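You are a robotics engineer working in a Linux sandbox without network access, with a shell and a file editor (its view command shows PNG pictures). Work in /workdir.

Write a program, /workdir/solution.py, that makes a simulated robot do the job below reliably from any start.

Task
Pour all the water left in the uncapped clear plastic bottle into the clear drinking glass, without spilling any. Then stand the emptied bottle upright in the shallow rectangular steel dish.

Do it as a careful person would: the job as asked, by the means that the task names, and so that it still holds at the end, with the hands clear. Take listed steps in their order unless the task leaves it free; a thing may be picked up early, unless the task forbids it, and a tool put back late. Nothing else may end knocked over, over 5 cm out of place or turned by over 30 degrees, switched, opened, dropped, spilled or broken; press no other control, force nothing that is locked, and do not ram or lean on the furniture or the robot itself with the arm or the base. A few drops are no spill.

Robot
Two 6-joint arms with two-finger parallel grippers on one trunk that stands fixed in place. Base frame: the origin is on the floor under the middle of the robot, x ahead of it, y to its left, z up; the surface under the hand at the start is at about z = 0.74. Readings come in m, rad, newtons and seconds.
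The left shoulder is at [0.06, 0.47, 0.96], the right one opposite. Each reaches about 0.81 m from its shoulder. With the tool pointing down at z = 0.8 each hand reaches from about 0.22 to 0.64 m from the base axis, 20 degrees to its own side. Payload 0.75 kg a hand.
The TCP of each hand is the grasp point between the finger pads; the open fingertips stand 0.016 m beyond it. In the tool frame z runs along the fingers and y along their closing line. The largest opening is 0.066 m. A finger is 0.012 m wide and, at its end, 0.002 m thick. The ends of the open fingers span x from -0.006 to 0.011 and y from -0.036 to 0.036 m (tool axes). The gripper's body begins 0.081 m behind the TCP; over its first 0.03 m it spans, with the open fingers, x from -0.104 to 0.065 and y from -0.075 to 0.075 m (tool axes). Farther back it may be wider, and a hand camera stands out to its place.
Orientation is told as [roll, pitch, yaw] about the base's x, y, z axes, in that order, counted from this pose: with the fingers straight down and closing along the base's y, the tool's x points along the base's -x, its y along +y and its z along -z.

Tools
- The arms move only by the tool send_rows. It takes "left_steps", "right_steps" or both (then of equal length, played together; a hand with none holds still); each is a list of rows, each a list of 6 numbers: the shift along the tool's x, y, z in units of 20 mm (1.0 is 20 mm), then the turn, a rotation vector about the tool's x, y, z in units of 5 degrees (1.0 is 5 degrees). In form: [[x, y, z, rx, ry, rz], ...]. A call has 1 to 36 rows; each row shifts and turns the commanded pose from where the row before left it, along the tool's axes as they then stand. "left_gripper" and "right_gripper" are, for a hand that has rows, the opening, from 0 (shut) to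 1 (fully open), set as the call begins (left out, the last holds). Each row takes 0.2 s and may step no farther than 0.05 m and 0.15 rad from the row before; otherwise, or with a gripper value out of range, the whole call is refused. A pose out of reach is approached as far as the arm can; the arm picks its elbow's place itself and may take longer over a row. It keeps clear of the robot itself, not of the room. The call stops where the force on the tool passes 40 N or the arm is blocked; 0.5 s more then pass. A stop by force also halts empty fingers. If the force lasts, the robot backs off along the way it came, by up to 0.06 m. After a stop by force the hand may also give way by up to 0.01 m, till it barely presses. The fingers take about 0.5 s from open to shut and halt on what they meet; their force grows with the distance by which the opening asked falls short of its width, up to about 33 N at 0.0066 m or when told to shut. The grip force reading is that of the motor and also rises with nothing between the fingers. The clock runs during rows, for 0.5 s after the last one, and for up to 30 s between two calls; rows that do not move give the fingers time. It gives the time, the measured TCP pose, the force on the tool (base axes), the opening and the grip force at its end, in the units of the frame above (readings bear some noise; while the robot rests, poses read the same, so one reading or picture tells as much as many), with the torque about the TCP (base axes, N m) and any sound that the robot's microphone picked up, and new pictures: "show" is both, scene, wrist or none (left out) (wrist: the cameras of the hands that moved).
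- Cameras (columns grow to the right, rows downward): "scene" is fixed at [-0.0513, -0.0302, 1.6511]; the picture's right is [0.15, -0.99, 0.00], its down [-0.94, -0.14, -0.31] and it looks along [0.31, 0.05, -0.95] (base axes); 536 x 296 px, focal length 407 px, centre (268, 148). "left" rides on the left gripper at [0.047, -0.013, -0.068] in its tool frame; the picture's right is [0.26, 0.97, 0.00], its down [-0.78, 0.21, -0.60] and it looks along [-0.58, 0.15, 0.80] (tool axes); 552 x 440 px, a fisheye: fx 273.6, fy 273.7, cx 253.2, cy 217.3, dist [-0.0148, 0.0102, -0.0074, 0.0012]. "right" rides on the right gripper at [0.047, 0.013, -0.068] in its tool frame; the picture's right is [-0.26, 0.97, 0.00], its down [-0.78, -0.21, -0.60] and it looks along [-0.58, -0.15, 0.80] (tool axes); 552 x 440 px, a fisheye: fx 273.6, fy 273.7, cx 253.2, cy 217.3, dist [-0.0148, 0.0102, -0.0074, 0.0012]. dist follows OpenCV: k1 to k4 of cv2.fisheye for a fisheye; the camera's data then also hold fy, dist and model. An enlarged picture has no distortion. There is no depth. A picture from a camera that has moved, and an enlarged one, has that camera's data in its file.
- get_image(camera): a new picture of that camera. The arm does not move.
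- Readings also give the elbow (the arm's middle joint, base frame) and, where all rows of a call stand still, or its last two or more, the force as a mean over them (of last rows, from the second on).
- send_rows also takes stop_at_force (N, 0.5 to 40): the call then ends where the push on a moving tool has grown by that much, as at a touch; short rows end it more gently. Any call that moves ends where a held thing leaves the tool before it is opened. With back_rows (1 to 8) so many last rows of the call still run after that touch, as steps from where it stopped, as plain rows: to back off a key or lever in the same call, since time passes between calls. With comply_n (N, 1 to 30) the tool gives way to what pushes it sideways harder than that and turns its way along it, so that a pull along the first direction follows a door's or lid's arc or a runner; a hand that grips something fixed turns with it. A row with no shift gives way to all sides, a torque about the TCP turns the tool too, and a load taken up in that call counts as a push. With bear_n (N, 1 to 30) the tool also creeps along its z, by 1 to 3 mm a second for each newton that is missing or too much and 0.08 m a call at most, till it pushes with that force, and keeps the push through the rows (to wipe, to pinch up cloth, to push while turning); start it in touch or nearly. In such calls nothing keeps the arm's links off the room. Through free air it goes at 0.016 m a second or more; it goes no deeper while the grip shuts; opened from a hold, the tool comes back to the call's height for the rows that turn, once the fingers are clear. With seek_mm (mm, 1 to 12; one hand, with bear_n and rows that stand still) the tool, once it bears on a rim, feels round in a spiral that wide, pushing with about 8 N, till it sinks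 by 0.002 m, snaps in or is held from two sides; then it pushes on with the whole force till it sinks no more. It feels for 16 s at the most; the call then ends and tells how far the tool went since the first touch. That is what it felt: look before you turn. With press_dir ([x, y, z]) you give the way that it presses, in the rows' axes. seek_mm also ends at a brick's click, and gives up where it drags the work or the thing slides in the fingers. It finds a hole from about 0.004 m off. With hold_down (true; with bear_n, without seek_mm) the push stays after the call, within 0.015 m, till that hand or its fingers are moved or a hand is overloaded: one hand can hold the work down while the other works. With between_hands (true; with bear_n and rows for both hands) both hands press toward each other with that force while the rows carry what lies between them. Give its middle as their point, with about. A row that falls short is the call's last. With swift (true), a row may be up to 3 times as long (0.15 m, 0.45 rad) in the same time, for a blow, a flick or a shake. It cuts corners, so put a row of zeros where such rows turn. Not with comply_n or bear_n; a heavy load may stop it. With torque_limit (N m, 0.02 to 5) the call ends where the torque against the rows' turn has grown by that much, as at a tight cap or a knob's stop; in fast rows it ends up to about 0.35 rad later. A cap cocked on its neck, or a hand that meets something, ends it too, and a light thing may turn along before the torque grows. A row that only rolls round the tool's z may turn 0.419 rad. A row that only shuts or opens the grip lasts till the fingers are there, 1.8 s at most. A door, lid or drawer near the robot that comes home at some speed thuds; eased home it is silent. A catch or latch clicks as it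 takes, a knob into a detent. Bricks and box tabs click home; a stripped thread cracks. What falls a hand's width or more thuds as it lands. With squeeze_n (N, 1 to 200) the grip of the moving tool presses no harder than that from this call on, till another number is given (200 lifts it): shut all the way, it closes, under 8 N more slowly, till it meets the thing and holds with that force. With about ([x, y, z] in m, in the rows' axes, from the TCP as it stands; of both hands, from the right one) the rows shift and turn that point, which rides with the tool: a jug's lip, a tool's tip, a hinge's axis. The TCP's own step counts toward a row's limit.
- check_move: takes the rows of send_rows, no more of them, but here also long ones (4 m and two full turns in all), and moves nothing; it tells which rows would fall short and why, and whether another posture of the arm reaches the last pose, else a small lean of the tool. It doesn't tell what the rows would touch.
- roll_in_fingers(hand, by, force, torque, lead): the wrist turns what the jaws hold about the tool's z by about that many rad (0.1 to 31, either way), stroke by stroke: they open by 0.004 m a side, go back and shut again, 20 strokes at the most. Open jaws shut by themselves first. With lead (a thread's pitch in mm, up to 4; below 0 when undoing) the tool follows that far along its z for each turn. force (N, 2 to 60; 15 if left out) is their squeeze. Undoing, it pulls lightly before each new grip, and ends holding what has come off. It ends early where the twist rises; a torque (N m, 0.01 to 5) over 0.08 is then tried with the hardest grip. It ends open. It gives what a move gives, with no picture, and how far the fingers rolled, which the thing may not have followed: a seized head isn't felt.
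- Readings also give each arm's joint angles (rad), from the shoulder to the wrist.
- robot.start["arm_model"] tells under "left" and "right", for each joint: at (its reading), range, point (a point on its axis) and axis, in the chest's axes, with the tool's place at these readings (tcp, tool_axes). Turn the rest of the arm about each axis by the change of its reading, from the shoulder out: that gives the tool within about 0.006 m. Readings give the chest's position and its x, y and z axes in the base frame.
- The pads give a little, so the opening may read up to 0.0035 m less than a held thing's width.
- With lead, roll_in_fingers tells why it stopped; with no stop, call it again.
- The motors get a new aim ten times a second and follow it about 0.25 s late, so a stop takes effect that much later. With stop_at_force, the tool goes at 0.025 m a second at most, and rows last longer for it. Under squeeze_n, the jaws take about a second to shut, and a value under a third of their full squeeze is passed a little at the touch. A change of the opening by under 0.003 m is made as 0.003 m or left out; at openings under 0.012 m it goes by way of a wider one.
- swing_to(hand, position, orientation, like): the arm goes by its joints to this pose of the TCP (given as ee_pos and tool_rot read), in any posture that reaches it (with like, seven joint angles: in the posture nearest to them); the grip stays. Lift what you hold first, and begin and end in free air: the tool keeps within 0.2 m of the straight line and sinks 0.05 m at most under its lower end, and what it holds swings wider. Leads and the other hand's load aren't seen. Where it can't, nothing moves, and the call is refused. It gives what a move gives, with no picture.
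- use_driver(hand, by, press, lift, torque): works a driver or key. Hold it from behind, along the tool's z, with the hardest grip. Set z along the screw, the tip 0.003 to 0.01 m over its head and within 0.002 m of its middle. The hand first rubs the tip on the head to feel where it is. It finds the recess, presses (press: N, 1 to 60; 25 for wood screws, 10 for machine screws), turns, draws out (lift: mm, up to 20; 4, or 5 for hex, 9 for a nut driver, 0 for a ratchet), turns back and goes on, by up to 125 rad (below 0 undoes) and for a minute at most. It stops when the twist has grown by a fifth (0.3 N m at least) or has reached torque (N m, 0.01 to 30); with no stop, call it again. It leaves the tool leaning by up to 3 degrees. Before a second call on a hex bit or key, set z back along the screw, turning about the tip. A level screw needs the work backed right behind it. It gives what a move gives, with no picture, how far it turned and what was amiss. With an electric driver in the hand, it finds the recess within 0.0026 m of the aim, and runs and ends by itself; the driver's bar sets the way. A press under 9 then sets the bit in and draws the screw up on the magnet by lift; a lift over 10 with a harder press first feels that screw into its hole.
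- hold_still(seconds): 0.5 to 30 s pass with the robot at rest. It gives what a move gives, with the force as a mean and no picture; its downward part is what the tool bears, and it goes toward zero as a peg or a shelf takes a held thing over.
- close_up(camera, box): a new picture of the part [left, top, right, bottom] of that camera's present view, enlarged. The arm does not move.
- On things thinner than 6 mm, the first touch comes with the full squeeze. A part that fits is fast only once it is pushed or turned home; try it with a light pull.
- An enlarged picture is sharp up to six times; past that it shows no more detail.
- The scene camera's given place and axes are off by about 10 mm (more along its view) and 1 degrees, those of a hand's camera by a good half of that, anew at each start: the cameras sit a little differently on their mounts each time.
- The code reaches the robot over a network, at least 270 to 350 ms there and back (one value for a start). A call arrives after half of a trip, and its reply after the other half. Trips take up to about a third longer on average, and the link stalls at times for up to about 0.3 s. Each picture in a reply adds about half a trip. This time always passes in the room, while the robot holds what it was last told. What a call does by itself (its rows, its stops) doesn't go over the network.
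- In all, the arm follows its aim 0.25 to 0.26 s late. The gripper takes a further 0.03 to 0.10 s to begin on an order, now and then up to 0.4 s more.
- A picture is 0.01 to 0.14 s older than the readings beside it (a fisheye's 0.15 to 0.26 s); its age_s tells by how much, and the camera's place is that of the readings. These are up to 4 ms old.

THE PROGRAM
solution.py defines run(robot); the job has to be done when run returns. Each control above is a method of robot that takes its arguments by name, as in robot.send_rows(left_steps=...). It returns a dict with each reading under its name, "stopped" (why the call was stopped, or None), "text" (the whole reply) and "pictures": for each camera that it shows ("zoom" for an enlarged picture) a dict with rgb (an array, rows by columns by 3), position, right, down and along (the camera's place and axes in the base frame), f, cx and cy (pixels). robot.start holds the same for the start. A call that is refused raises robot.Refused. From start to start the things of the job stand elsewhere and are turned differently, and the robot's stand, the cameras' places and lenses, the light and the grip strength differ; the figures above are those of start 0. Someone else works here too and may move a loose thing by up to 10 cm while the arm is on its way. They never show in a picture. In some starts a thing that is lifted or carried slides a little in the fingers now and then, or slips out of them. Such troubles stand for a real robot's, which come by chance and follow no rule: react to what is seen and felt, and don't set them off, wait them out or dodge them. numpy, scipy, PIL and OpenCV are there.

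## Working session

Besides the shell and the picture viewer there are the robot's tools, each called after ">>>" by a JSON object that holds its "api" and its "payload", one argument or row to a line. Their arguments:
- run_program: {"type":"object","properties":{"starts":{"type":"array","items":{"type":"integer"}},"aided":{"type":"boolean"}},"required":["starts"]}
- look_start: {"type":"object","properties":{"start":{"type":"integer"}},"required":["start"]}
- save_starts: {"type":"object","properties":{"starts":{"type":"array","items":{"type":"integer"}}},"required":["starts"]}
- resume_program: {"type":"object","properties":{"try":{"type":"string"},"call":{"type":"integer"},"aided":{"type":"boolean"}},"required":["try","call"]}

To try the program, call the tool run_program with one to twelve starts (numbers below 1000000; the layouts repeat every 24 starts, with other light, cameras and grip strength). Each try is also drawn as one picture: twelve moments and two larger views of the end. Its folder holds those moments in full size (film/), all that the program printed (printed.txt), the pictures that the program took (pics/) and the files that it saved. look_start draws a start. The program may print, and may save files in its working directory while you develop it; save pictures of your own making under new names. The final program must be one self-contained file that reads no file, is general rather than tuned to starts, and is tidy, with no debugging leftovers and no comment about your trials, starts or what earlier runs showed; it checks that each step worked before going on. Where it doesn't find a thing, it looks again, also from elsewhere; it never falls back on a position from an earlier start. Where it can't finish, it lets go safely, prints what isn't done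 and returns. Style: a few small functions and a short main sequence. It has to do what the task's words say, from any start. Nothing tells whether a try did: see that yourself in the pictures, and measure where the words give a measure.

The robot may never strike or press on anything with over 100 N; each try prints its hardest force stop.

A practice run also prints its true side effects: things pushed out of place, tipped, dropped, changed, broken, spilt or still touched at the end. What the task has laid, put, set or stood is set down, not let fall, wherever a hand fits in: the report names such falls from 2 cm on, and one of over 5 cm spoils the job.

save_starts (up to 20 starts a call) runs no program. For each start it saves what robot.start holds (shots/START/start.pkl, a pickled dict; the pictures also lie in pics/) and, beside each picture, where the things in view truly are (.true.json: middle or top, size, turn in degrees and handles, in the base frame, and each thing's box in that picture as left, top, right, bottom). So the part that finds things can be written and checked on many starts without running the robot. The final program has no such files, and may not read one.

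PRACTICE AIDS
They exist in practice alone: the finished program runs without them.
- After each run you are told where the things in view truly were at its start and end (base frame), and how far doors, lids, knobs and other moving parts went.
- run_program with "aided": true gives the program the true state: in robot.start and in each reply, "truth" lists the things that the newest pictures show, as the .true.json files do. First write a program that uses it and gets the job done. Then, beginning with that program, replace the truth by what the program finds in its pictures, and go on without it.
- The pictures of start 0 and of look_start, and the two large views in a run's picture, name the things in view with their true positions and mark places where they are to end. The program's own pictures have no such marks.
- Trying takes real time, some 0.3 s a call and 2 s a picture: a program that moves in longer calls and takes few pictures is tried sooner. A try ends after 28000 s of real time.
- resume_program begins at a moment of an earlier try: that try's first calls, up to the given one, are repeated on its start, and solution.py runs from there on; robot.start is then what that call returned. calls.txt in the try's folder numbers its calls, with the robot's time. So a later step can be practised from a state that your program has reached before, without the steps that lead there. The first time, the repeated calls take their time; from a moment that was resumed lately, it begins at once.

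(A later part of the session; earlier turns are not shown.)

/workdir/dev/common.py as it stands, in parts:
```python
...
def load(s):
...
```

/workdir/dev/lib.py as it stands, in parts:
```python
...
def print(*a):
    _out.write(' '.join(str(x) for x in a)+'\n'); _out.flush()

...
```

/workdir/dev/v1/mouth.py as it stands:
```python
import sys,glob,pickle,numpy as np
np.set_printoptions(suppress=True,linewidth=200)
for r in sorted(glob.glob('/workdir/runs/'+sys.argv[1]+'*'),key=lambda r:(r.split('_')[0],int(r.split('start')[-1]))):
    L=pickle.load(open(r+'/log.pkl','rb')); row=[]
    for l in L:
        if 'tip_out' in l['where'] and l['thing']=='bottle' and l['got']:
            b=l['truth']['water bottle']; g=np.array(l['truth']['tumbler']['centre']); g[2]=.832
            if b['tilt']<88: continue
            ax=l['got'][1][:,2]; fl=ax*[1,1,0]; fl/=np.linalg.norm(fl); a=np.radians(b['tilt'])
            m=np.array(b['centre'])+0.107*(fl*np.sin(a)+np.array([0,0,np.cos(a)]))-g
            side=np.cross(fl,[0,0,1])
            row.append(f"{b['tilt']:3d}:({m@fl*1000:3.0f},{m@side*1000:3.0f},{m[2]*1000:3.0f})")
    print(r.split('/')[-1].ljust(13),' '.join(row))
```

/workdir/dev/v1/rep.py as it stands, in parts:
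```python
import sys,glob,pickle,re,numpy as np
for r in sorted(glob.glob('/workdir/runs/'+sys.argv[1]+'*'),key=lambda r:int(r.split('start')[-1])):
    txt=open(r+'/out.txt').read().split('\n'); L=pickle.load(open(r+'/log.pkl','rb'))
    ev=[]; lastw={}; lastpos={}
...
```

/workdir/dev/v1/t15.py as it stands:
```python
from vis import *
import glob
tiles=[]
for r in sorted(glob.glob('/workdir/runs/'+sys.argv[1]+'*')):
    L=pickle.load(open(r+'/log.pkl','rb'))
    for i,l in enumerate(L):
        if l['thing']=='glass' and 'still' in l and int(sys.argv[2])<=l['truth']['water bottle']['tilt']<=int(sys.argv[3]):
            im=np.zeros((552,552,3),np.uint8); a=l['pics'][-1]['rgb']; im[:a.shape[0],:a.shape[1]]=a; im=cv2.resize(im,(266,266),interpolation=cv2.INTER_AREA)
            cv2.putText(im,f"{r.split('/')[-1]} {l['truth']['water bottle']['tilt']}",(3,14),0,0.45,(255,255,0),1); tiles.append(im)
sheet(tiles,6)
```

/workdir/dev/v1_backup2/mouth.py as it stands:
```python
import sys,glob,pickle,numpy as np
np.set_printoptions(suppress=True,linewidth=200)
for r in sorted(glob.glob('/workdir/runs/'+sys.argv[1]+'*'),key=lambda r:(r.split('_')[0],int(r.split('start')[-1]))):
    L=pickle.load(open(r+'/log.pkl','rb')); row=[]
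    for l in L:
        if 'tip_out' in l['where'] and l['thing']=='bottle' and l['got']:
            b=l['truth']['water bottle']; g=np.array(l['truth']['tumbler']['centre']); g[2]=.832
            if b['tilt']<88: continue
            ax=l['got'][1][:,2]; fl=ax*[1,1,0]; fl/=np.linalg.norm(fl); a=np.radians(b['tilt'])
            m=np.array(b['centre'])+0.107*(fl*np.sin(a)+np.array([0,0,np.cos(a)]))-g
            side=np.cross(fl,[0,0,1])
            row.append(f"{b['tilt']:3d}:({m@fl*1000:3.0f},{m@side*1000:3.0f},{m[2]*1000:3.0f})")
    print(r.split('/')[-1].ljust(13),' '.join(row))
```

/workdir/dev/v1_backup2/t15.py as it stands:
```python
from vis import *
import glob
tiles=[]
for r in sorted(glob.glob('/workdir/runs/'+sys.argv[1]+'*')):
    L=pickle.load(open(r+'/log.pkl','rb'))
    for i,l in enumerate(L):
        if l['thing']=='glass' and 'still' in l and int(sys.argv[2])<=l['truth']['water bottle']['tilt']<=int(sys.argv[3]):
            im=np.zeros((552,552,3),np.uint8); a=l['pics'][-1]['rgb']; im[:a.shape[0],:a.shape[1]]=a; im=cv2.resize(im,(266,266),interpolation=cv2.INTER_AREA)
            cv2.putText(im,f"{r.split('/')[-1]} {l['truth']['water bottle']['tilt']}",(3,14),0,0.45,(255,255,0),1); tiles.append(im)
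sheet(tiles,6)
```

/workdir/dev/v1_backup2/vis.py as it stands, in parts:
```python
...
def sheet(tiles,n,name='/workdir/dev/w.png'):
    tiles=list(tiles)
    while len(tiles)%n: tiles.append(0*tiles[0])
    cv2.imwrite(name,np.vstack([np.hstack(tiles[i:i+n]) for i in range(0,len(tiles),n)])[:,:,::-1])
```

>>> {"api": "run_program", "payload": {
  "starts": [15,1001,1002,1003,1005,1006,1007,1009],
  "aided": true
}}

```text
start 15: the program ran to its end; ended at 229 s after 138 calls; force stops 0; side effects: none; picture: runs/013_start15/film.png
truly, at the start (base frame, m): water bottle middle [0.367, -0.015, 0.846], turned -33.0 degrees; tumbler middle [0.325, 0.175, 0.786], turned 9.0 degrees; steel parts dish top [0.318, -0.184, 0.742], turned -160.0 degrees; steel parts dish middle [0.318, -0.184, 0.75], turned -160.0 degrees; throttle stick middle [0.568, 0.147, 0.806], turned to -26.0 degrees (shut -26.0, open 26.0); checker step key middle [0.512, -0.138, 0.759], slid to -0.0 (shut 0.0, open 0.002); elevator stick middle [0.582, 0.053, 0.81], turned to 0.0 degrees (shut 0.0, open 26.0); cell checker middle [0.53, -0.11, 0.749], turned -90.0 degrees; radio transmitter middle [0.584, 0.1, 0.768], turned -90.0 degrees; kitchen scale tare button middle [0.479, 0.285, 0.759], slid to -0.0 (shut 0.0, open 0.002); rudder gimbal middle [0.582, 0.147, 0.777], turned to 0.0 degrees (shut 0.0, open 26.0); aileron gimbal middle [0.582, 0.053, 0.777], turned to 0.0 degrees (shut 0.0, open 26.0); three-cell battery pack middle [0.528, -0.345, 0.754], turned -76.0 degrees; checker lead middle [0.599, -0.15, 0.743]; checker plug middle [0.629, -0.206, 0.745], turned 175.0 degrees; kitchen scale middle [0.565, 0.34, 0.749], turned -90.0 degrees
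truly, at the end (base frame, m): water bottle middle [0.318, -0.188, 0.849], turned -49.0 degrees; tumbler middle [0.325, 0.175, 0.786], turned 9.0 degrees; steel parts dish top [0.318, -0.184, 0.742], turned -160.0 degrees; steel parts dish middle [0.318, -0.184, 0.75], turned -160.0 degrees; cell checker middle [0.53, -0.11, 0.749], turned -90.0 degrees; elevator stick middle [0.582, 0.053, 0.81], turned to 0.0 degrees (shut 0.0, open 26.0); three-cell battery pack middle [0.528, -0.345, 0.754], turned -76.0 degrees
truly, parts that move: throttle stick turns from -26 (shut) to 26 (open) degrees: -26 at the start, -26 to -26 on the way, -26 at the end; checker step key slides from 0 (shut) to 2 (open) mm: -0 at the start, -0 to -0 on the way, -0 at the end; elevator stick turns from 0 (shut) to 26 (open) degrees: 0 at the start, 0 to 0 on the way, 0 at the end; kitchen scale tare button slides from 0 (shut) to 2 (open) mm: -0 at the start, -0 to -0 on the way, -0 at the end; rudder gimbal turns from 0 (shut) to 26 (open) degrees: 0 at the start, 0 to 0 on the way, 0 at the end; aileron gimbal turns from 0 (shut) to 26 (open) degrees: 0 at the start, 0 to 0 on the way, 0 at the end; steel box latch turns from 0 (shut) to 110 (open) degrees: -0 at the start, -0 to -0 on the way, -0 at the end; left case latch turns from 0 (shut) to 146 (open) degrees: 146 at the start, 146 to 146 on the way, 146 at the end

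start 1001: the program ran to its end; ended at 238 s after 136 calls; force stops 0; side effects: none; picture: runs/013_start1001/film.png
truly, at the start (base frame, m): water bottle middle [0.256, 0.033, 0.846], turned -161.0 degrees; tumbler middle [0.333, 0.296, 0.786], turned 27.0 degrees; steel parts dish top [0.305, -0.235, 0.742], turned -104.0 degrees; steel parts dish middle [0.305, -0.235, 0.75], turned -104.0 degrees; checker step key middle [0.512, -0.138, 0.759], slid to -0.0 (shut 0.0, open 0.002); cell checker middle [0.53, -0.11, 0.749], turned -90.0 degrees; kitchen scale tare button middle [0.479, 0.285, 0.759], slid to -0.0 (shut 0.0, open 0.002); elevator stick middle [0.582, 0.053, 0.81], turned to 0.0 degrees (shut 0.0, open 26.0); radio transmitter middle [0.584, 0.1, 0.768], turned -90.0 degrees; rudder gimbal middle [0.582, 0.147, 0.777], turned to 0.0 degrees (shut 0.0, open 26.0); aileron gimbal middle [0.582, 0.053, 0.777], turned to 0.0 degrees (shut 0.0, open 26.0); checker lead middle [0.599, -0.15, 0.743]; three-cell battery pack middle [0.528, -0.346, 0.754], turned -76.0 degrees; checker plug middle [0.629, -0.206, 0.745], turned 175.0 degrees; lid middle [0.35, 0.45, 0.746], turned -90.0 degrees; kitchen scale middle [0.565, 0.34, 0.749], turned -90.0 degrees
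truly, at the end (base frame, m): water bottle middle [0.304, -0.23, 0.849], turned -156.0 degrees; tumbler middle [0.333, 0.296, 0.786], turned 27.0 degrees; steel parts dish top [0.305, -0.235, 0.742], turned -104.0 degrees; steel parts dish middle [0.305, -0.235, 0.75], turned -104.0 degrees; checker step key middle [0.512, -0.138, 0.759], slid to -0.0 (shut 0.0, open 0.002); cell checker middle [0.53, -0.11, 0.749], turned -90.0 degrees; three-cell battery pack middle [0.528, -0.346, 0.754], turned -76.0 degrees
truly, parts that move: checker step key slides from 0 (shut) to 2 (open) mm: -0 at the start, -0 to -0 on the way, -0 at the end; kitchen scale tare button slides from 0 (shut) to 2 (open) mm: -0 at the start, -0 to -0 on the way, -0 at the end; elevator stick turns from 0 (shut) to 26 (open) degrees: 0 at the start, 0 to 0 on the way, 0 at the end; rudder gimbal turns from 0 (shut) to 26 (open) degrees: 0 at the start, 0 to 0 on the way, 0 at the end; aileron gimbal turns from 0 (shut) to 26 (open) degrees: 0 at the start, 0 to 0 on the way, 0 at the end; steel box latch turns from 0 (shut) to 110 (open) degrees: -0 at the start, -0 to -0 on the way, -0 at the end; throttle stick turns from -26 (shut) to 26 (open) degrees: -26 at the start, -26 to -26 on the way, -26 at the end; transmitter power switch slides from 0 (shut) to 10 (open) mm: 0 at the start, 0 to 0 on the way, 0 at the end

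start 1002: the program ran to its end; ended at 228 s after 136 calls; force stops 0; side effects: none; picture: runs/013_start1002/film.png
truly, at the start (base frame, m): water bottle middle [0.236, 0.021, 0.846], turned 80.0 degrees; tumbler middle [0.317, 0.312, 0.786], turned -164.0 degrees; steel parts dish top [0.299, -0.213, 0.742], turned 46.0 degrees; steel parts dish middle [0.299, -0.213, 0.75], turned 46.0 degrees; checker step key middle [0.512, -0.138, 0.759], slid to -0.0 (shut 0.0, open 0.002); cell checker middle [0.53, -0.11, 0.749], turned -90.0 degrees; elevator stick middle [0.582, 0.053, 0.81], turned to 0.0 degrees (shut 0.0, open 26.0); aileron gimbal middle [0.582, 0.053, 0.777], turned to 0.0 degrees (shut 0.0, open 26.0); radio transmitter middle [0.584, 0.1, 0.768], turned -90.0 degrees; checker lead middle [0.599, -0.15, 0.743]; kitchen scale tare button middle [0.479, 0.285, 0.759], slid to -0.0 (shut 0.0, open 0.002); rudder gimbal middle [0.582, 0.147, 0.777], turned to 0.0 degrees (shut 0.0, open 26.0); checker plug middle [0.629, -0.206, 0.745], turned 175.0 degrees; three-cell battery pack middle [0.528, -0.345, 0.754], turned -76.0 degrees
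truly, at the end (base frame, m): water bottle middle [0.3, -0.212, 0.849], turned 97.0 degrees; tumbler middle [0.317, 0.312, 0.786], turned -164.0 degrees; steel parts dish top [0.299, -0.213, 0.742], turned 46.0 degrees; steel parts dish middle [0.299, -0.213, 0.75], turned 46.0 degrees; checker step key middle [0.512, -0.138, 0.759], slid to -0.0 (shut 0.0, open 0.002); cell checker middle [0.53, -0.11, 0.749], turned -90.0 degrees
truly, parts that move: checker step key slides from 0 (shut) to 2 (open) mm: -0 at the start, -0 to -0 on the way, -0 at the end; elevator stick turns from 0 (shut) to 26 (open) degrees: 0 at the start, 0 to 0 on the way, 0 at the end; aileron gimbal turns from 0 (shut) to 26 (open) degrees: 0 at the start, 0 to 0 on the way, 0 at the end; kitchen scale tare button slides from 0 (shut) to 2 (open) mm: -0 at the start, -0 to -0 on the way, -0 at the end; rudder gimbal turns from 0 (shut) to 26 (open) degrees: 0 at the start, 0 to 0 on the way, 0 at the end; steel box latch turns from 0 (shut) to 110 (open) degrees: -0 at the start, -0 to -0 on the way, -0 at the end; throttle stick turns from -26 (shut) to 26 (open) degrees: -26 at the start, -26 to -26 on the way, -26 at the end; transmitter power switch slides from 0 (shut) to 10 (open) mm: 0 at the start, 0 to 0 on the way, 0 at the end

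start 1003: the program ran to its end; ended at 230 s after 133 calls; force stops 0; side effects: none; picture: runs/013_start1003/film.png
truly, at the start (base frame, m): water bottle middle [0.432, -0.005, 0.846], turned -64.0 degrees; tumbler middle [0.392, 0.144, 0.786], turned 124.0 degrees; steel parts dish top [0.426, -0.25, 0.742], turned 172.0 degrees; steel parts dish middle [0.426, -0.25, 0.75], turned 172.0 degrees; kitchen scale tare button middle [0.529, 0.285, 0.759], slid to -0.0 (shut 0.0, open 0.002); cell checker middle [0.58, -0.11, 0.749], turned -90.0 degrees; elevator stick middle [0.632, 0.053, 0.81], turned to 0.0 degrees (shut 0.0, open 26.0)
truly, at the end (base frame, m): water bottle middle [0.425, -0.25, 0.849], turned -49.0 degrees; tumbler middle [0.392, 0.144, 0.786], turned 124.0 degrees; steel parts dish top [0.426, -0.25, 0.742], turned 172.0 degrees; steel parts dish middle [0.426, -0.25, 0.75], turned 172.0 degrees; elevator stick middle [0.632, 0.053, 0.81], turned to 0.0 degrees (shut 0.0, open 26.0); transmitter power switch middle [0.592, 0.105, 0.79], slid to 0.0 (shut 0.0, open 0.01); three-cell battery pack middle [0.578, -0.345, 0.754], turned -76.0 degrees; throttle stick middle [0.618, 0.147, 0.806], turned to -26.0 degrees (shut -26.0, open 26.0); aileron gimbal middle [0.632, 0.053, 0.777], turned to 0.0 degrees (shut 0.0, open 26.0); motor hold switch middle [0.678, 0.034, 0.804], turned to 18.0 degrees (shut -18.0, open 18.0); radio transmitter middle [0.634, 0.1, 0.768], turned -90.0 degrees; cell checker middle [0.58, -0.11, 0.749], turned -90.0 degrees; four-cell battery pack middle [0.65, -0.33, 0.754], turned -99.0 degrees; rudder gimbal middle [0.632, 0.147, 0.777], turned to 0.0 degrees (shut 0.0, open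 26.0)
truly, parts that move: kitchen scale tare button slides from 0 (shut) to 2 (open) mm: -0 at the start, -0 to -0 on the way, -0 at the end; elevator stick turns from 0 (shut) to 26 (open) degrees: 0 at the start, 0 to 0 on the way, 0 at the end; rudder gimbal turns from 0 (shut) to 26 (open) degrees: 0 at the start, 0 to 0 on the way, 0 at the end; left case latch turns from 0 (shut) to 146 (open) degrees: 146 at the start, 146 to 146 on the way, 146 at the end; steel box latch turns from 0 (shut) to 110 (open) degrees: -0 at the start, -0 to -0 on the way, -0 at the end; aileron gimbal turns from 0 (shut) to 26 (open) degrees: 0 at the start, 0 to 0 on the way, 0 at the end; transmitter power switch slides from 0 (shut) to 10 (open) mm: 0 at the start, 0 to 0 on the way, 0 at the end; checker step key slides from 0 (shut) to 2 (open) mm: -0 at the start, -0 to -0 on the way, -0 at the end

start 1005: the program ran to its end; ended at 223 s after 127 calls; force stops 0; side effects: none; picture: runs/013_start1005/film.png
truly, at the start (base frame, m): water bottle middle [0.24, 0.005, 0.846], turned -45.0 degrees; tumbler middle [0.341, 0.289, 0.786], turned -77.0 degrees; steel parts dish top [0.338, -0.235, 0.742], turned -176.0 degrees; kitchen scale tare button middle [0.479, 0.285, 0.759], slid to -0.0 (shut 0.0, open 0.002); throttle stick middle [0.568, 0.147, 0.806], turned to -26.0 degrees (shut -26.0, open 26.0); steel parts dish middle [0.338, -0.235, 0.75], turned -176.0 degrees; checker step key middle [0.512, -0.138, 0.759], slid to -0.0 (shut 0.0, open 0.002); cell checker middle [0.53, -0.11, 0.749], turned -90.0 degrees; rudder gimbal middle [0.582, 0.147, 0.777], turned to 0.0 degrees (shut 0.0, open 26.0); elevator stick middle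 [0.582, 0.053, 0.81], turned to 0.0 degrees (shut 0.0, open 26.0); radio transmitter middle [0.584, 0.1, 0.768], turned -90.0 degrees; aileron gimbal middle [0.582, 0.053, 0.777], turned to 0.0 degrees (shut 0.0, open 26.0); kitchen scale middle [0.565, 0.34, 0.749], turned -90.0 degrees; lid middle [0.35, 0.45, 0.746], turned -90.0 degrees; checker lead middle [0.599, -0.15, 0.743]; steel box latch middle [0.695, 0.23, 0.817], turned to -0.0 degrees (shut 0.0, open 110.0)
truly, at the end (base frame, m): water bottle middle [0.336, -0.234, 0.849], turned -30.0 degrees; tumbler middle [0.341, 0.289, 0.786], turned -77.0 degrees; steel parts dish top [0.338, -0.235, 0.742], turned -176.0 degrees; steel parts dish middle [0.338, -0.235, 0.75], turned -176.0 degrees; checker step key middle [0.512, -0.138, 0.759], slid to -0.0 (shut 0.0, open 0.002); cell checker middle [0.53, -0.11, 0.749], turned -90.0 degrees; three-cell battery pack middle [0.528, -0.346, 0.754], turned -76.0 degrees; checker lead middle [0.599, -0.15, 0.743]
truly, parts that move: kitchen scale tare button slides from 0 (shut) to 2 (open) mm: -0 at the start, -0 to -0 on the way, -0 at the end; throttle stick turns from -26 (shut) to 26 (open) degrees: -26 at the start, -26 to -26 on the way, -26 at the end; checker step key slides from 0 (shut) to 2 (open) mm: -0 at the start, -0 to -0 on the way, -0 at the end; rudder gimbal turns from 0 (shut) to 26 (open) degrees: 0 at the start, 0 to 0 on the way, 0 at the end; elevator stick turns from 0 (shut) to 26 (open) degrees: 0 at the start, 0 to 0 on the way, 0 at the end; aileron gimbal turns from 0 (shut) to 26 (open) degrees: 0 at the start, 0 to 0 on the way, 0 at the end; steel box latch turns from 0 (shut) to 110 (open) degrees: -0 at the start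, -0 to -0 on the way, -0 at the end; transmitter power switch slides from 0 (shut) to 10 (open) mm: 0 at the start, 0 to 0 on the way, 0 at the end

start 1006: the program ran to its end; ended at 419 s after 231 calls; force stops 0; side effects: none; picture: runs/013_start1006/film.png
truly, at the start (base frame, m): water bottle middle [0.384, -0.024, 0.846], turned 60.0 degrees; tumbler middle [0.291, 0.174, 0.786], turned 82.0 degrees; steel parts dish top [0.29, -0.159, 0.742], turned -111.0 degrees; throttle stick middle [0.568, 0.147, 0.806], turned to -26.0 degrees (shut -26.0, open 26.0); kitchen scale tare button middle [0.479, 0.285, 0.759], slid to -0.0 (shut 0.0, open 0.002); rudder gimbal middle [0.582, 0.147, 0.777], turned to 0.0 degrees (shut 0.0, open 26.0); steel parts dish middle [0.29, -0.159, 0.75], turned -111.0 degrees; radio transmitter middle [0.584, 0.1, 0.768], turned -90.0 degrees; kitchen scale middle [0.565, 0.34, 0.749], turned -90.0 degrees; lid middle [0.35, 0.45, 0.746], turned -90.0 degrees; checker step key middle [0.512, -0.138, 0.759], slid to -0.0 (shut 0.0, open 0.002); steel box latch middle [0.695, 0.23, 0.817], turned to -0.0 degrees (shut 0.0, open 110.0); cell checker middle [0.53, -0.11, 0.749], turned -90.0 degrees; three-cell battery pack middle [0.528, -0.345, 0.754], turned -76.0 degrees
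truly, at the end (base frame, m): water bottle middle [0.287, -0.156, 0.849], turned 48.0 degrees; tumbler middle [0.291, 0.174, 0.786], turned 82.0 degrees; steel parts dish top [0.29, -0.159, 0.742], turned -111.0 degrees; steel parts dish middle [0.29, -0.159, 0.75], turned -111.0 degrees; checker step key middle [0.512, -0.138, 0.759], slid to -0.0 (shut 0.0, open 0.002); cell checker middle [0.53, -0.11, 0.749], turned -90.0 degrees
truly, parts that move: throttle stick turns from -26 (shut) to 26 (open) degrees: -26 at the start, -26 to -26 on the way, -26 at the end; kitchen scale tare button slides from 0 (shut) to 2 (open) mm: -0 at the start, -0 to -0 on the way, -0 at the end; rudder gimbal turns from 0 (shut) to 26 (open) degrees: 0 at the start, 0 to 0 on the way, 0 at the end; checker step key slides from 0 (shut) to 2 (open) mm: -0 at the start, -0 to -0 on the way, -0 at the end; steel box latch turns from 0 (shut) to 110 (open) degrees: -0 at the start, -0 to -0 on the way, -0 at the end; transmitter power switch slides from 0 (shut) to 10 (open) mm: 0 at the start, 0 to 0 on the way, 0 at the end; aileron gimbal turns from 0 (shut) to 26 (open) degrees: 0 at the start, 0 to 0 on the way, 0 at the end; elevator stick turns from 0 (shut) to 26 (open) degrees: 0 at the start, 0 to 0 on the way, 0 at the end

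start 1007: the program ran to its end; ended at 234 s after 136 calls; force stops 0; side effects: none; picture: runs/013_start1007/film.png
truly, at the start (base frame, m): water bottle middle [0.439, 0.084, 0.846], turned -153.0 degrees; tumbler middle [0.422, 0.262, 0.786], turned -53.0 degrees; steel parts dish top [0.423, -0.057, 0.742], turned 16.0 degrees; steel parts dish middle [0.423, -0.057, 0.75], turned 16.0 degrees; cell checker middle [0.58, -0.11, 0.749], turned -90.0 degrees; elevator stick middle [0.632, 0.053, 0.81], turned to 0.0 degrees (shut 0.0, open 26.0); aileron gimbal middle [0.632, 0.053, 0.777], turned to 0.0 degrees (shut 0.0, open 26.0); radio transmitter middle [0.634, 0.1, 0.768], turned -90.0 degrees; checker lead middle [0.649, -0.15, 0.743]; rudder gimbal middle [0.632, 0.147, 0.777], turned to 0.0 degrees (shut 0.0, open 26.0)
truly, at the end (base frame, m): water bottle middle [0.417, -0.06, 0.849], turned -141.0 degrees; tumbler middle [0.422, 0.262, 0.786], turned -53.0 degrees; steel parts dish top [0.423, -0.057, 0.742], turned 16.0 degrees; steel parts dish middle [0.423, -0.057, 0.75], turned 16.0 degrees; elevator stick middle [0.632, 0.053, 0.81], turned to 0.0 degrees (shut 0.0, open 26.0); checker step key middle [0.562, -0.138, 0.759], slid to -0.0 (shut 0.0, open 0.002); three-cell battery pack middle [0.578, -0.346, 0.754], turned -76.0 degrees; aileron gimbal middle [0.632, 0.053, 0.777], turned to 0.0 degrees (shut 0.0, open 26.0); cell checker middle [0.58, -0.11, 0.749], turned -90.0 degrees; radio transmitter middle [0.634, 0.1, 0.768], turned -90.0 degrees; four-cell battery pack middle [0.65, -0.331, 0.754], turned -99.0 degrees; rudder gimbal middle [0.632, 0.147, 0.777], turned to 0.0 degrees (shut 0.0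, open 26.0)
truly, parts that move: elevator stick turns from 0 (shut) to 26 (open) degrees: 0 at the start, 0 to 0 on the way, 0 at the end; aileron gimbal turns from 0 (shut) to 26 (open) degrees: 0 at the start, 0 to 0 on the way, 0 at the end; rudder gimbal turns from 0 (shut) to 26 (open) degrees: 0 at the start, 0 to 0 on the way, 0 at the end; kitchen scale tare button slides from 0 (shut) to 2 (open) mm: -0 at the start, -0 to -0 on the way, -0 at the end; left case latch turns from 0 (shut) to 146 (open) degrees: 146 at the start, 146 to 146 on the way, 146 at the end; steel box latch turns from 0 (shut) to 110 (open) degrees: -0 at the start, -0 to -0 on the way, -0 at the end; transmitter power switch slides from 0 (shut) to 10 (open) mm: 0 at the start, 0 to 0 on the way, 0 at the end; throttle stick turns from -26 (shut) to 26 (open) degrees: -26 at the start, -26 to -26 on the way, -26 at the end

start 1009: the program ran to its end; ended at 221 s after 126 calls; force stops 0; side effects: none; picture: runs/013_start1009/film.png
truly, at the start (base frame, m): water bottle middle [0.285, 0.097, 0.846], turned -37.0 degrees; tumbler middle [0.365, 0.346, 0.786], turned -41.0 degrees; steel parts dish top [0.464, -0.115, 0.742], turned -53.0 degrees; kitchen scale tare button middle [0.529, 0.285, 0.759], slid to -0.0 (shut 0.0, open 0.002); steel parts dish middle [0.464, -0.115, 0.75], turned -53.0 degrees; lid middle [0.4, 0.45, 0.746], turned -90.0 degrees; kitchen scale middle [0.615, 0.34, 0.749], turned -90.0 degrees; checker step key middle [0.562, -0.138, 0.759], slid to -0.0 (shut 0.0, open 0.002); rudder gimbal middle [0.632, 0.147, 0.777], turned to 0.0 degrees (shut 0.0, open 26.0); cell checker middle [0.58, -0.11, 0.749], turned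 -90.0 degrees; radio transmitter middle [0.634, 0.1, 0.768], turned -90.0 degrees; elevator stick middle [0.632, 0.053, 0.81], turned to 0.0 degrees (shut 0.0, open 26.0); steel box latch middle [0.745, 0.23, 0.817], turned to -0.0 degrees (shut 0.0, open 110.0); cross screwdriver middle [0.625, 0.505, 0.755], turned -2.0 degrees; aileron gimbal middle [0.632, 0.053, 0.777], turned to 0.0 degrees (shut 0.0, open 26.0); checker lead middle [0.649, -0.15, 0.743]
truly, at the end (base frame, m): water bottle middle [0.464, -0.114, 0.849], turned -14.0 degrees; tumbler middle [0.365, 0.346, 0.786], turned -41.0 degrees; steel parts dish top [0.464, -0.115, 0.742], turned -53.0 degrees; steel parts dish middle [0.464, -0.115, 0.75], turned -53.0 degrees; checker step key middle [0.562, -0.138, 0.759], slid to -0.0 (shut 0.0, open 0.002); cell checker middle [0.58, -0.11, 0.749], turned -90.0 degrees; aileron gimbal middle [0.632, 0.053, 0.777], turned to 0.0 degrees (shut 0.0, open 26.0); three-cell battery pack middle [0.578, -0.346, 0.754], turned -76.0 degrees; radio transmitter middle [0.634, 0.1, 0.768], turned -90.0 degrees; checker lead middle [0.649, -0.15, 0.743]; rudder gimbal middle [0.632, 0.147, 0.777], turned to 0.0 degrees (shut 0.0, open 26.0); four-cell battery pack middle [0.65, -0.331, 0.754], turned -99.0 degrees; checker plug middle [0.679, -0.206, 0.745], turned 175.0 degrees
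truly, parts that move: kitchen scale tare button slides from 0 (shut) to 2 (open) mm: -0 at the start, -0 to -0 on the way, -0 at the end; checker step key slides from 0 (shut) to 2 (open) mm: -0 at the start, -0 to -0 on the way, -0 at the end; rudder gimbal turns from 0 (shut) to 26 (open) degrees: 0 at the start, 0 to 0 on the way, 0 at the end; elevator stick turns from 0 (shut) to 26 (open) degrees: 0 at the start, 0 to 0 on the way, 0 at the end; steel box latch turns from 0 (shut) to 110 (open) degrees: -0 at the start, -0 to -0 on the way, -0 at the end; aileron gimbal turns from 0 (shut) to 26 (open) degrees: 0 at the start, 0 to 0 on the way, 0 at the end; steel box lid turns from 0 (shut) to 100 (open) degrees: -0 at the start, -0 to -0 on the way, -0 at the end; top parts cabinet drawer slides from 0 (shut) to 315 (open) mm: 0 at the start, 0 to 0 on the way, 0 at the end
```

```bash
cd /workdir/dev/v1; python rep.py 013; sed -i 's/if b\[.tilt.\]<88: continue/if not 92<b["tilt"]<125: continue/' mouth.py; python mouth.py 013; python t15.py 013 97 108
```

```text
013_start15 end [ 0. -4. 99.] 0 min [0.56, 0.7, 0.61] n 8 10 3 
      71.6 l clasp 37; 181.2 slide 36>34 tip_out/tip
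013_start1001 end [-1.  5. 99.] 0 min [0.49, 0.73, 0.66] n 7 10 3 
      69.9 l clasp 29; 74.9 l clasp 39; 86.6 slide 39>36 bring_over; 99.2 slide 35>29 tip_out/tip; 189.2 slide 28>26 tip_out/tip
013_start1002 end [ 1.  1. 99.] 0 min [0.5, 0.75, 0.66] n 7 10 3 
      68.1 l clasp 33; 72.9 l clasp 37
013_start1003 end [-1.  0. 99.] 0 min [0.47, 0.72, 0.72] n 7 10 2 
      69.4 r clasp 32; 74.3 r clasp 38
013_start1005 end [-2.  1. 99.] 0 min [0.51, 0.72, 0.71] n 7 9 2 
      68.7 l clasp 31; 73.7 l clasp 39
013_start1006 end [-3.  3. 99.] 0 min [0.52, 0.68, 0.65] n 8 10 2 
      78.1 l clasp 29; 83.5 l clasp 39; 86.0 STOP pour/pick_up stopped in row 5 (left hand): the held thing left the tool; the comman; 86.0 slide 39>20 pick_up; 120.7 l clasp 32; 126.0 l clasp 38; 128.5 STOP pour/pick_up stopped in row 5 (left hand): the held thing left the tool; the comman; 128.5 slide 38>20 pick_up; 163.9 l clasp 29; 169.3 l clasp 39; 171.7 STOP pour/pick_up stopped in row 5 (left hand): the held thing left the tool; the comman; 171.7 slide 39>20 pick_up; 207.0 l clasp 30; 212.3 l clasp 38; 214.8 STOP pour/pick_up stopped in row 5 (left hand): the held thing left the tool; the comman; 214.8 slide 38>20 pick_up; 249.8 l clasp 29; 255.3 l clasp 38; 373.6 slide 36>33 tip_out/tip
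013_start1007 end [-6. -3. 99.] 0 min [0.53, 0.7, 0.64] n 8 10 2 
      75.1 l clasp 34
013_start1009 end [ 0.  1. 99.] 0 min [0.54, 0.73, 0.64] n 6 10 2 
      61.1 l clasp 33; 66.1 l clasp 37
013_start15    93:(-20,-16, 61)  96:(-17,-20, 61) 103:(-14,-17, 66) 109:(-10,-25, 68) 121:(-11,-24, 69)
013_start1001  95:(-19, 12, 71) 100:(-16, 12, 73) 105:(-17, 12, 71) 113:(-16, 12, 73) 122:(-11,  9, 71)
013_start1002  93:(-23,  2, 59) 100:(-22,  7, 61) 102:(-14, -1, 65) 111:(-15, -8, 67) 122:(-17, -7, 67)
013_start1003  95:(-22, -9, 62) 100:(-20, -6, 64) 106:(-22, -6, 65) 114:(-16, -5, 60) 124:(-18, -3, 64)
013_start1005  95:(-12,  2, 71) 101:(-14, -0, 68) 108:(-14,  1, 68) 116:(-13,  1, 68)
013_start1006  93:(-26,  9, 63)  97:(-19,  5, 62) 105:(-21,  3, 61) 113:(-20,  1, 59) 123:(-22,  1, 59)
013_start1007  96:(-22, -3, 67) 102:(-22, -3, 68) 108:(-20,  1, 64) 115:(-17, -1, 64) 124:(-17,  1, 63)
013_start1009  98:(-22, -5, 62) 103:(-22, -6, 61) 108:(-21, -6, 60) 117:(-21, -6, 58)
```

View /workdir/dev/w.png

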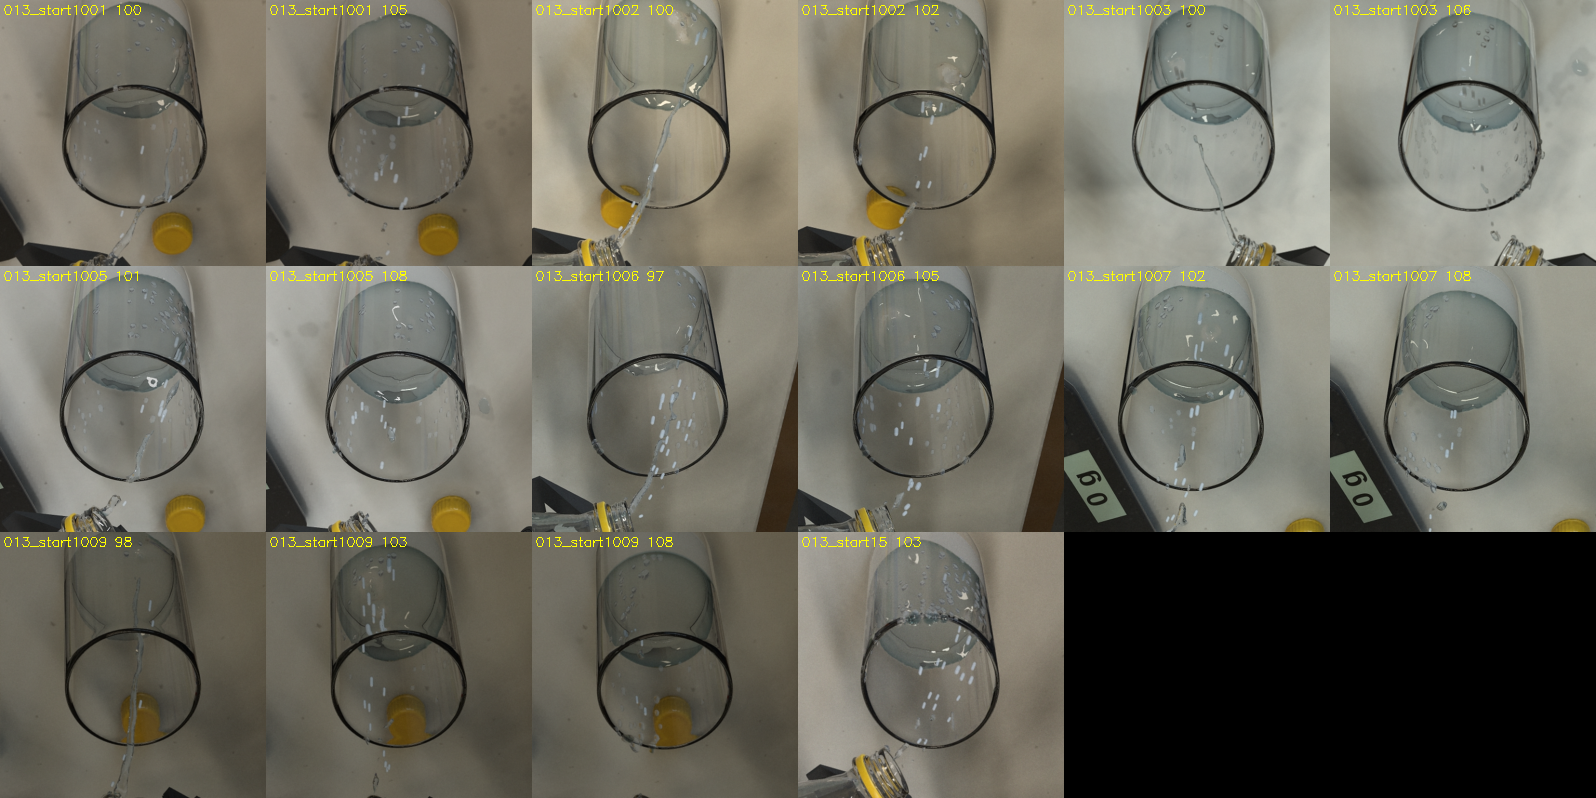

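```bash
cd /workdir/dev/v1; cat > wet.py <<'E'
from vis import *
import glob
tiles=[]
for r in sorted(glob.glob('/workdir/runs/'+sys.argv[1]+'*')):
    L=pickle.load(open(r+'/log.pkl','rb'))
    S=[l for l in L if l['thing']=='glass' and 'still' in l]
    a,b=[cv2.GaussianBlur(l['pics'][-1]['rgb'].astype(np.float32),(0,0),1.5) for l in (S[2],S[-1])]
    if a.shape!=b.shape: b=cv2.resize(b,a.shape[1::-1])
    d=np.log((b+5)/(a+5)).mean(2); d-=cv2.GaussianBlur(d,(0,0),25); d=np.clip(128+d*900,0,255).astype(np.uint8)
    im=np.zeros((552,552,3),np.uint8); im[:d.shape[0],:d.shape[1]]=d[...,None]; im=cv2.resize(im,(266,266),interpolation=cv2.INTER_AREA)
    cv2.putText(im,r.split('/')[-1],(3,14),0,0.45,(255,255,0),1); tiles.append(im)
sheet(tiles,6)
E
python wet.py 01[23]; grep "tip_out\|bring_over/find" ../../runs/013_start15/out.txt | grep -v still | cut -c1-175 | sed -n 1,32p
```

```text
  87.1 r pour/bring_over/find/watch/swing       [ 0.301 -0.03   1.178] w 0.066  [0.327, 0.219, 1.038] 8 0.927 
   spot 12 pour/bring_over/find right glass [0.322 0.181 0.833] [-0.014 -0.004  1.   ] off [-0.003  0.006  0.001] [0.85 0.41 0.27 0.27 0.7 ] 1.0s
  91.0 l pour/tip_out/tip                       [0.341 0.216 1.093] w 0.0367  [0.368, 0.23, 1.042] 7 0.931 
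  95.6 l pour/tip_out/tip                       [0.357 0.222 0.981] w 0.0367  [0.451, 0.263, 0.956] 63 0.869 
   spot 14 pour/tip_out/measure right bottle [0.376 0.252 0.995] [-0.832 -0.359  0.423] off [-0.014  0.014  0.005] [0.62 0.6  0.62 0.62 0.67] 1.6s
 100.8 l pour/tip_out/tip                       [0.361 0.164 0.983] w 0.0367  [0.456, 0.205, 0.957] 61 0.867 
 102.2 l pour/tip_out/tip                       [0.362 0.163 0.969] w 0.0367  [0.459, 0.205, 0.948] 66 0.865 
   spot 16 pour/tip_out/measure right bottle [0.388 0.192 0.983] [-0.85  -0.377  0.369] off [-0.009  0.015  0.005] [0.63 0.62 0.62 0.37 0.7 ] 1.7s
 106.4 l pour/tip_out/tip                       [0.355 0.164 0.969] w 0.0367  [0.452, 0.206, 0.947] 66 0.863 
 109.4 l pour/tip_out/tip                       [0.354 0.163 0.926] w 0.0367  [0.456, 0.208, 0.916] 79 0.853 
   spot 18 pour/tip_out/measure right bottle [0.383 0.189 0.936] [-0.893 -0.423  0.152] off [-0.009  0.013  0.006] [0.62 0.61 0.61 0.61 0.65] 1.5s
 113.5 l pour/tip_out/tip                       [0.353 0.166 0.926] w 0.0367  [0.455, 0.21, 0.916] 79 0.853 
 116.3 l pour/tip_out/tip                       [0.35  0.167 0.896] w 0.0367  [0.453, 0.211, 0.893] 87 0.845 
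   spot 20 pour/tip_out/measure right bottle [0.382 0.197 0.899] [-0.909 -0.417 -0.006] off [-0.005  0.017  0.001] [0.63 0.58 0.35 0.6  0.61] 1.7s
 120.6 l pour/tip_out/tip                       [0.347 0.166 0.892] w 0.0367  [0.45, 0.211, 0.889] 87 0.841 
 124.6 l pour/tip_out/tip                       [0.345 0.166 0.895] w 0.0367  [0.448, 0.209, 0.899] 93 0.85 
   spot 22 pour/tip_out/measure right bottle [0.378 0.202 0.89 ] [-0.912 -0.386 -0.135] off [-0.001  0.021 -0.005] [0.63 0.58 0.32 0.6  0.64] 1.6s
 128.7 l pour/tip_out/tip                       [0.345 0.164 0.896] w 0.0367  [0.448, 0.208, 0.9] 93 0.851 
 132.1 l pour/tip_out/tip                       [0.344 0.162 0.897] w 0.0367  [0.447, 0.206, 0.904] 96 0.851 
   spot 24 pour/tip_out/measure right bottle [0.377 0.196 0.894] [-0.901 -0.395 -0.178] off [-0.002  0.02  -0.003] [0.62 0.61 0.29 0.62 0.64] 1.6s
 136.3 l pour/tip_out/tip                       [0.344 0.161 0.901] w 0.0365  [0.447, 0.206, 0.909] 96 0.855 
 142.0 l pour/tip_out/tip                       [0.34  0.161 0.906] w 0.0365  [0.441, 0.205, 0.922] 103 0.856 
   spot 26 pour/tip_out/measure right bottle [0.373 0.198 0.901] [-0.874 -0.366 -0.32 ] off [-0.001  0.02  -0.004] [0.71 0.69 0.69 0.29 0.72] 1.6s
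 146.2 l pour/tip_out/tip                       [0.34  0.158 0.907] w 0.0365  [0.441, 0.202, 0.924] 103 0.858 
 150.0 l pour/tip_out/tip                       [0.337 0.157 0.912] w 0.0362  [0.437, 0.2, 0.935] 109 0.86 
   spot 28 pour/tip_out/measure right bottle [0.368 0.186 0.914] [-0.841 -0.399 -0.367] off [-0.005  0.016  0.004] [0.76 0.71 0.75 0.74 0.78] 1.5s
 154.1 l pour/tip_out/tip                       [0.34  0.159 0.913] w 0.0362  [0.44, 0.203, 0.937] 109 0.862 
 157.9 l pour/tip_out/tip                       [0.335 0.158 0.919] w 0.0362  [0.429, 0.199, 0.956] 121 0.864 
   spot 30 pour/tip_out/measure right bottle [0.364 0.182 0.925] [-0.752 -0.37  -0.546] off [-0.008  0.011  0.007] [0.75 0.71 0.74 0.73 0.79] 1.5s
 162.0 l pour/tip_out/tip                       [0.335 0.161 0.919] w 0.0362  [0.429, 0.201, 0.956] 121 0.864 
 165.6 l pour/tip_out/tip                       [0.332 0.159 0.924] w 0.0362  [0.418, 0.197, 0.973] 133 0.869 
   spot 32 pour/tip_out/measure right bottle [0.361 0.183 0.93 ] [-0.629 -0.322 -0.707] off [-0.008  0.01   0.007] [0.64 0.62 0.62 0.61 0.65] 2.1s
```

View /workdir/dev/w.png

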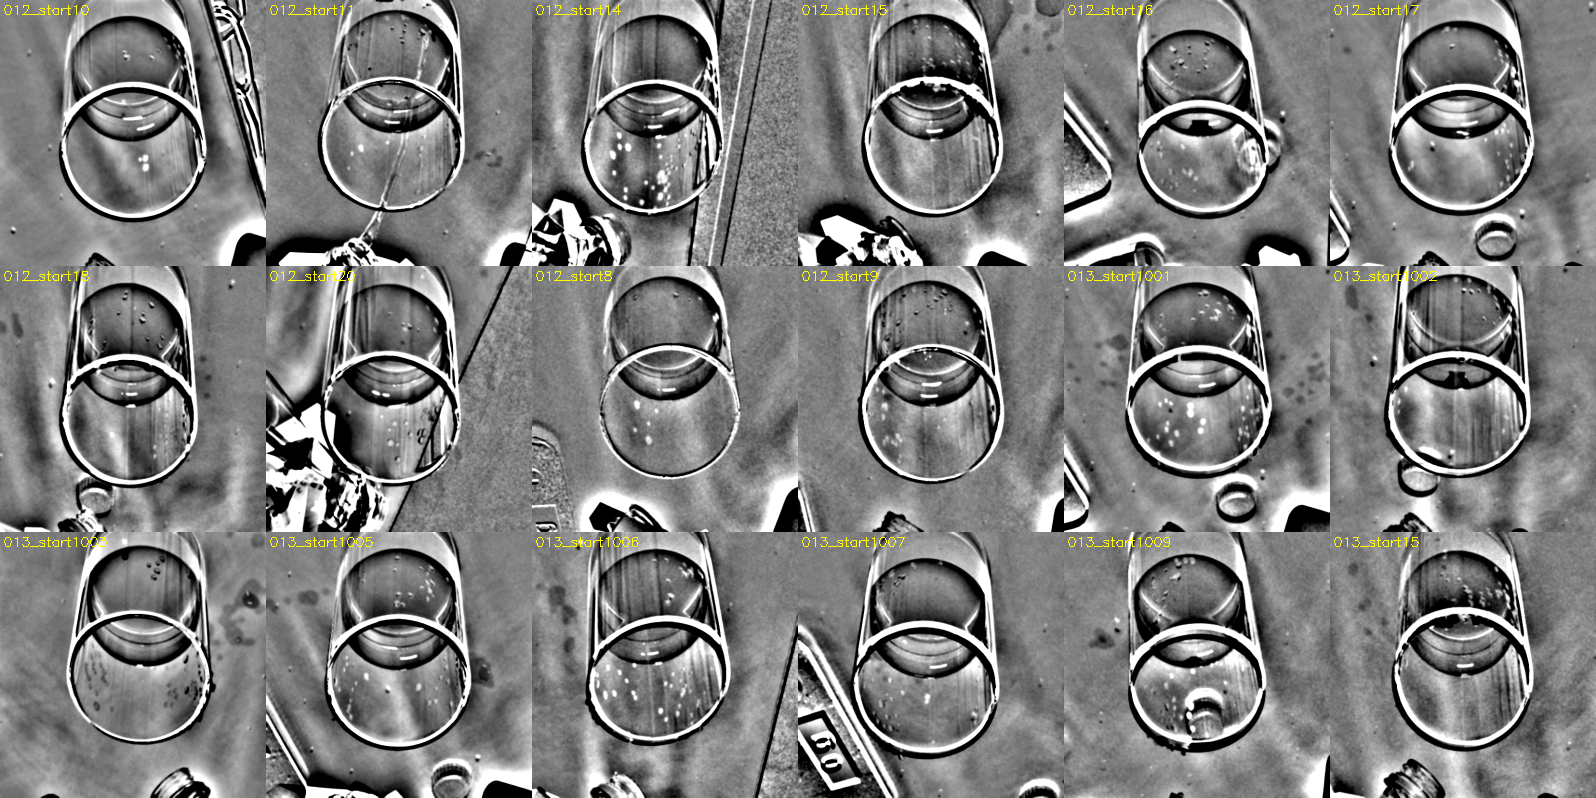

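```bash
cd /workdir/dev/v1; cat > t20.py <<'E'
from vis import *
tiles=[]
for r in ('013_start1006','013_start1002'):
    L=pickle.load(open('/workdir/runs/'+r+'/log.pkl','rb'))
    M=[l for l in L if 'tip_out/measure' in l['where']]
    for l in (M[4],M[-1]):
        pic=l['pics'][0]; im=np.zeros((552,552,3),np.uint8); a=pic['rgb']; im[:a.shape[0],:a.shape[1]]=a; tiles.append(cv2.resize(im[::-1,::-1].copy(),(400,400),interpolation=cv2.INTER_AREA))
import glob
for r in ('013_start1006','013_start1002'):
    fs=sorted(glob.glob('/workdir/runs/'+r+'/film/*')); print(len(fs),fs[7])
    for f in (fs[9:11] if '1006' in r else fs[6:8]):
        a=cv2.imread(f)[...,::-1]; h,w=a.shape[:2]; c=a[int(h*.15):int(h*.15)+int(h*.6),int(w*.3):int(w*.3)+int(h*.6)]; tiles.append(cv2.resize(c,(400,400),interpolation=cv2.INTER_CUBIC))
sheet(tiles,4)
E
python t20.py; ls /workdir/runs | sed -n 1,30p | tr '\n' ' '; grep -l "stopped" /workdir/runs/00[1-9]*/out.txt /workdir/runs/00[1-9]*/printed.txt 2>/dev/null | head
```

```text
12 /workdir/runs/013_start1006/film/07_183s.png
12 /workdir/runs/013_start1002/film/07_124s.png
003_start19 004_start19 005_start0 005_start12 005_start6 006_start0 006_start12 006_start6 007_start0 007_start12 008_start1 008_start12 008_start19 009_start0 009_start1 009_start12 009_start13 009_start2 009_start3 010_start10 010_start11 010_start4 010_start5 010_start6 010_start7 010_start8 010_start9 011_start0 011_start3 011_start4 /workdir/runs/006_start6/out.txt
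/workdir/runs/007_start0/out.txt
/workdir/runs/009_start1/out.txt
/workdir/runs/009_start2/out.txt
/workdir/runs/009_start3/out.txt
/workdir/runs/003_start19/printed.txt
/workdir/runs/005_start0/printed.txt
/workdir/runs/005_start12/printed.txt
```

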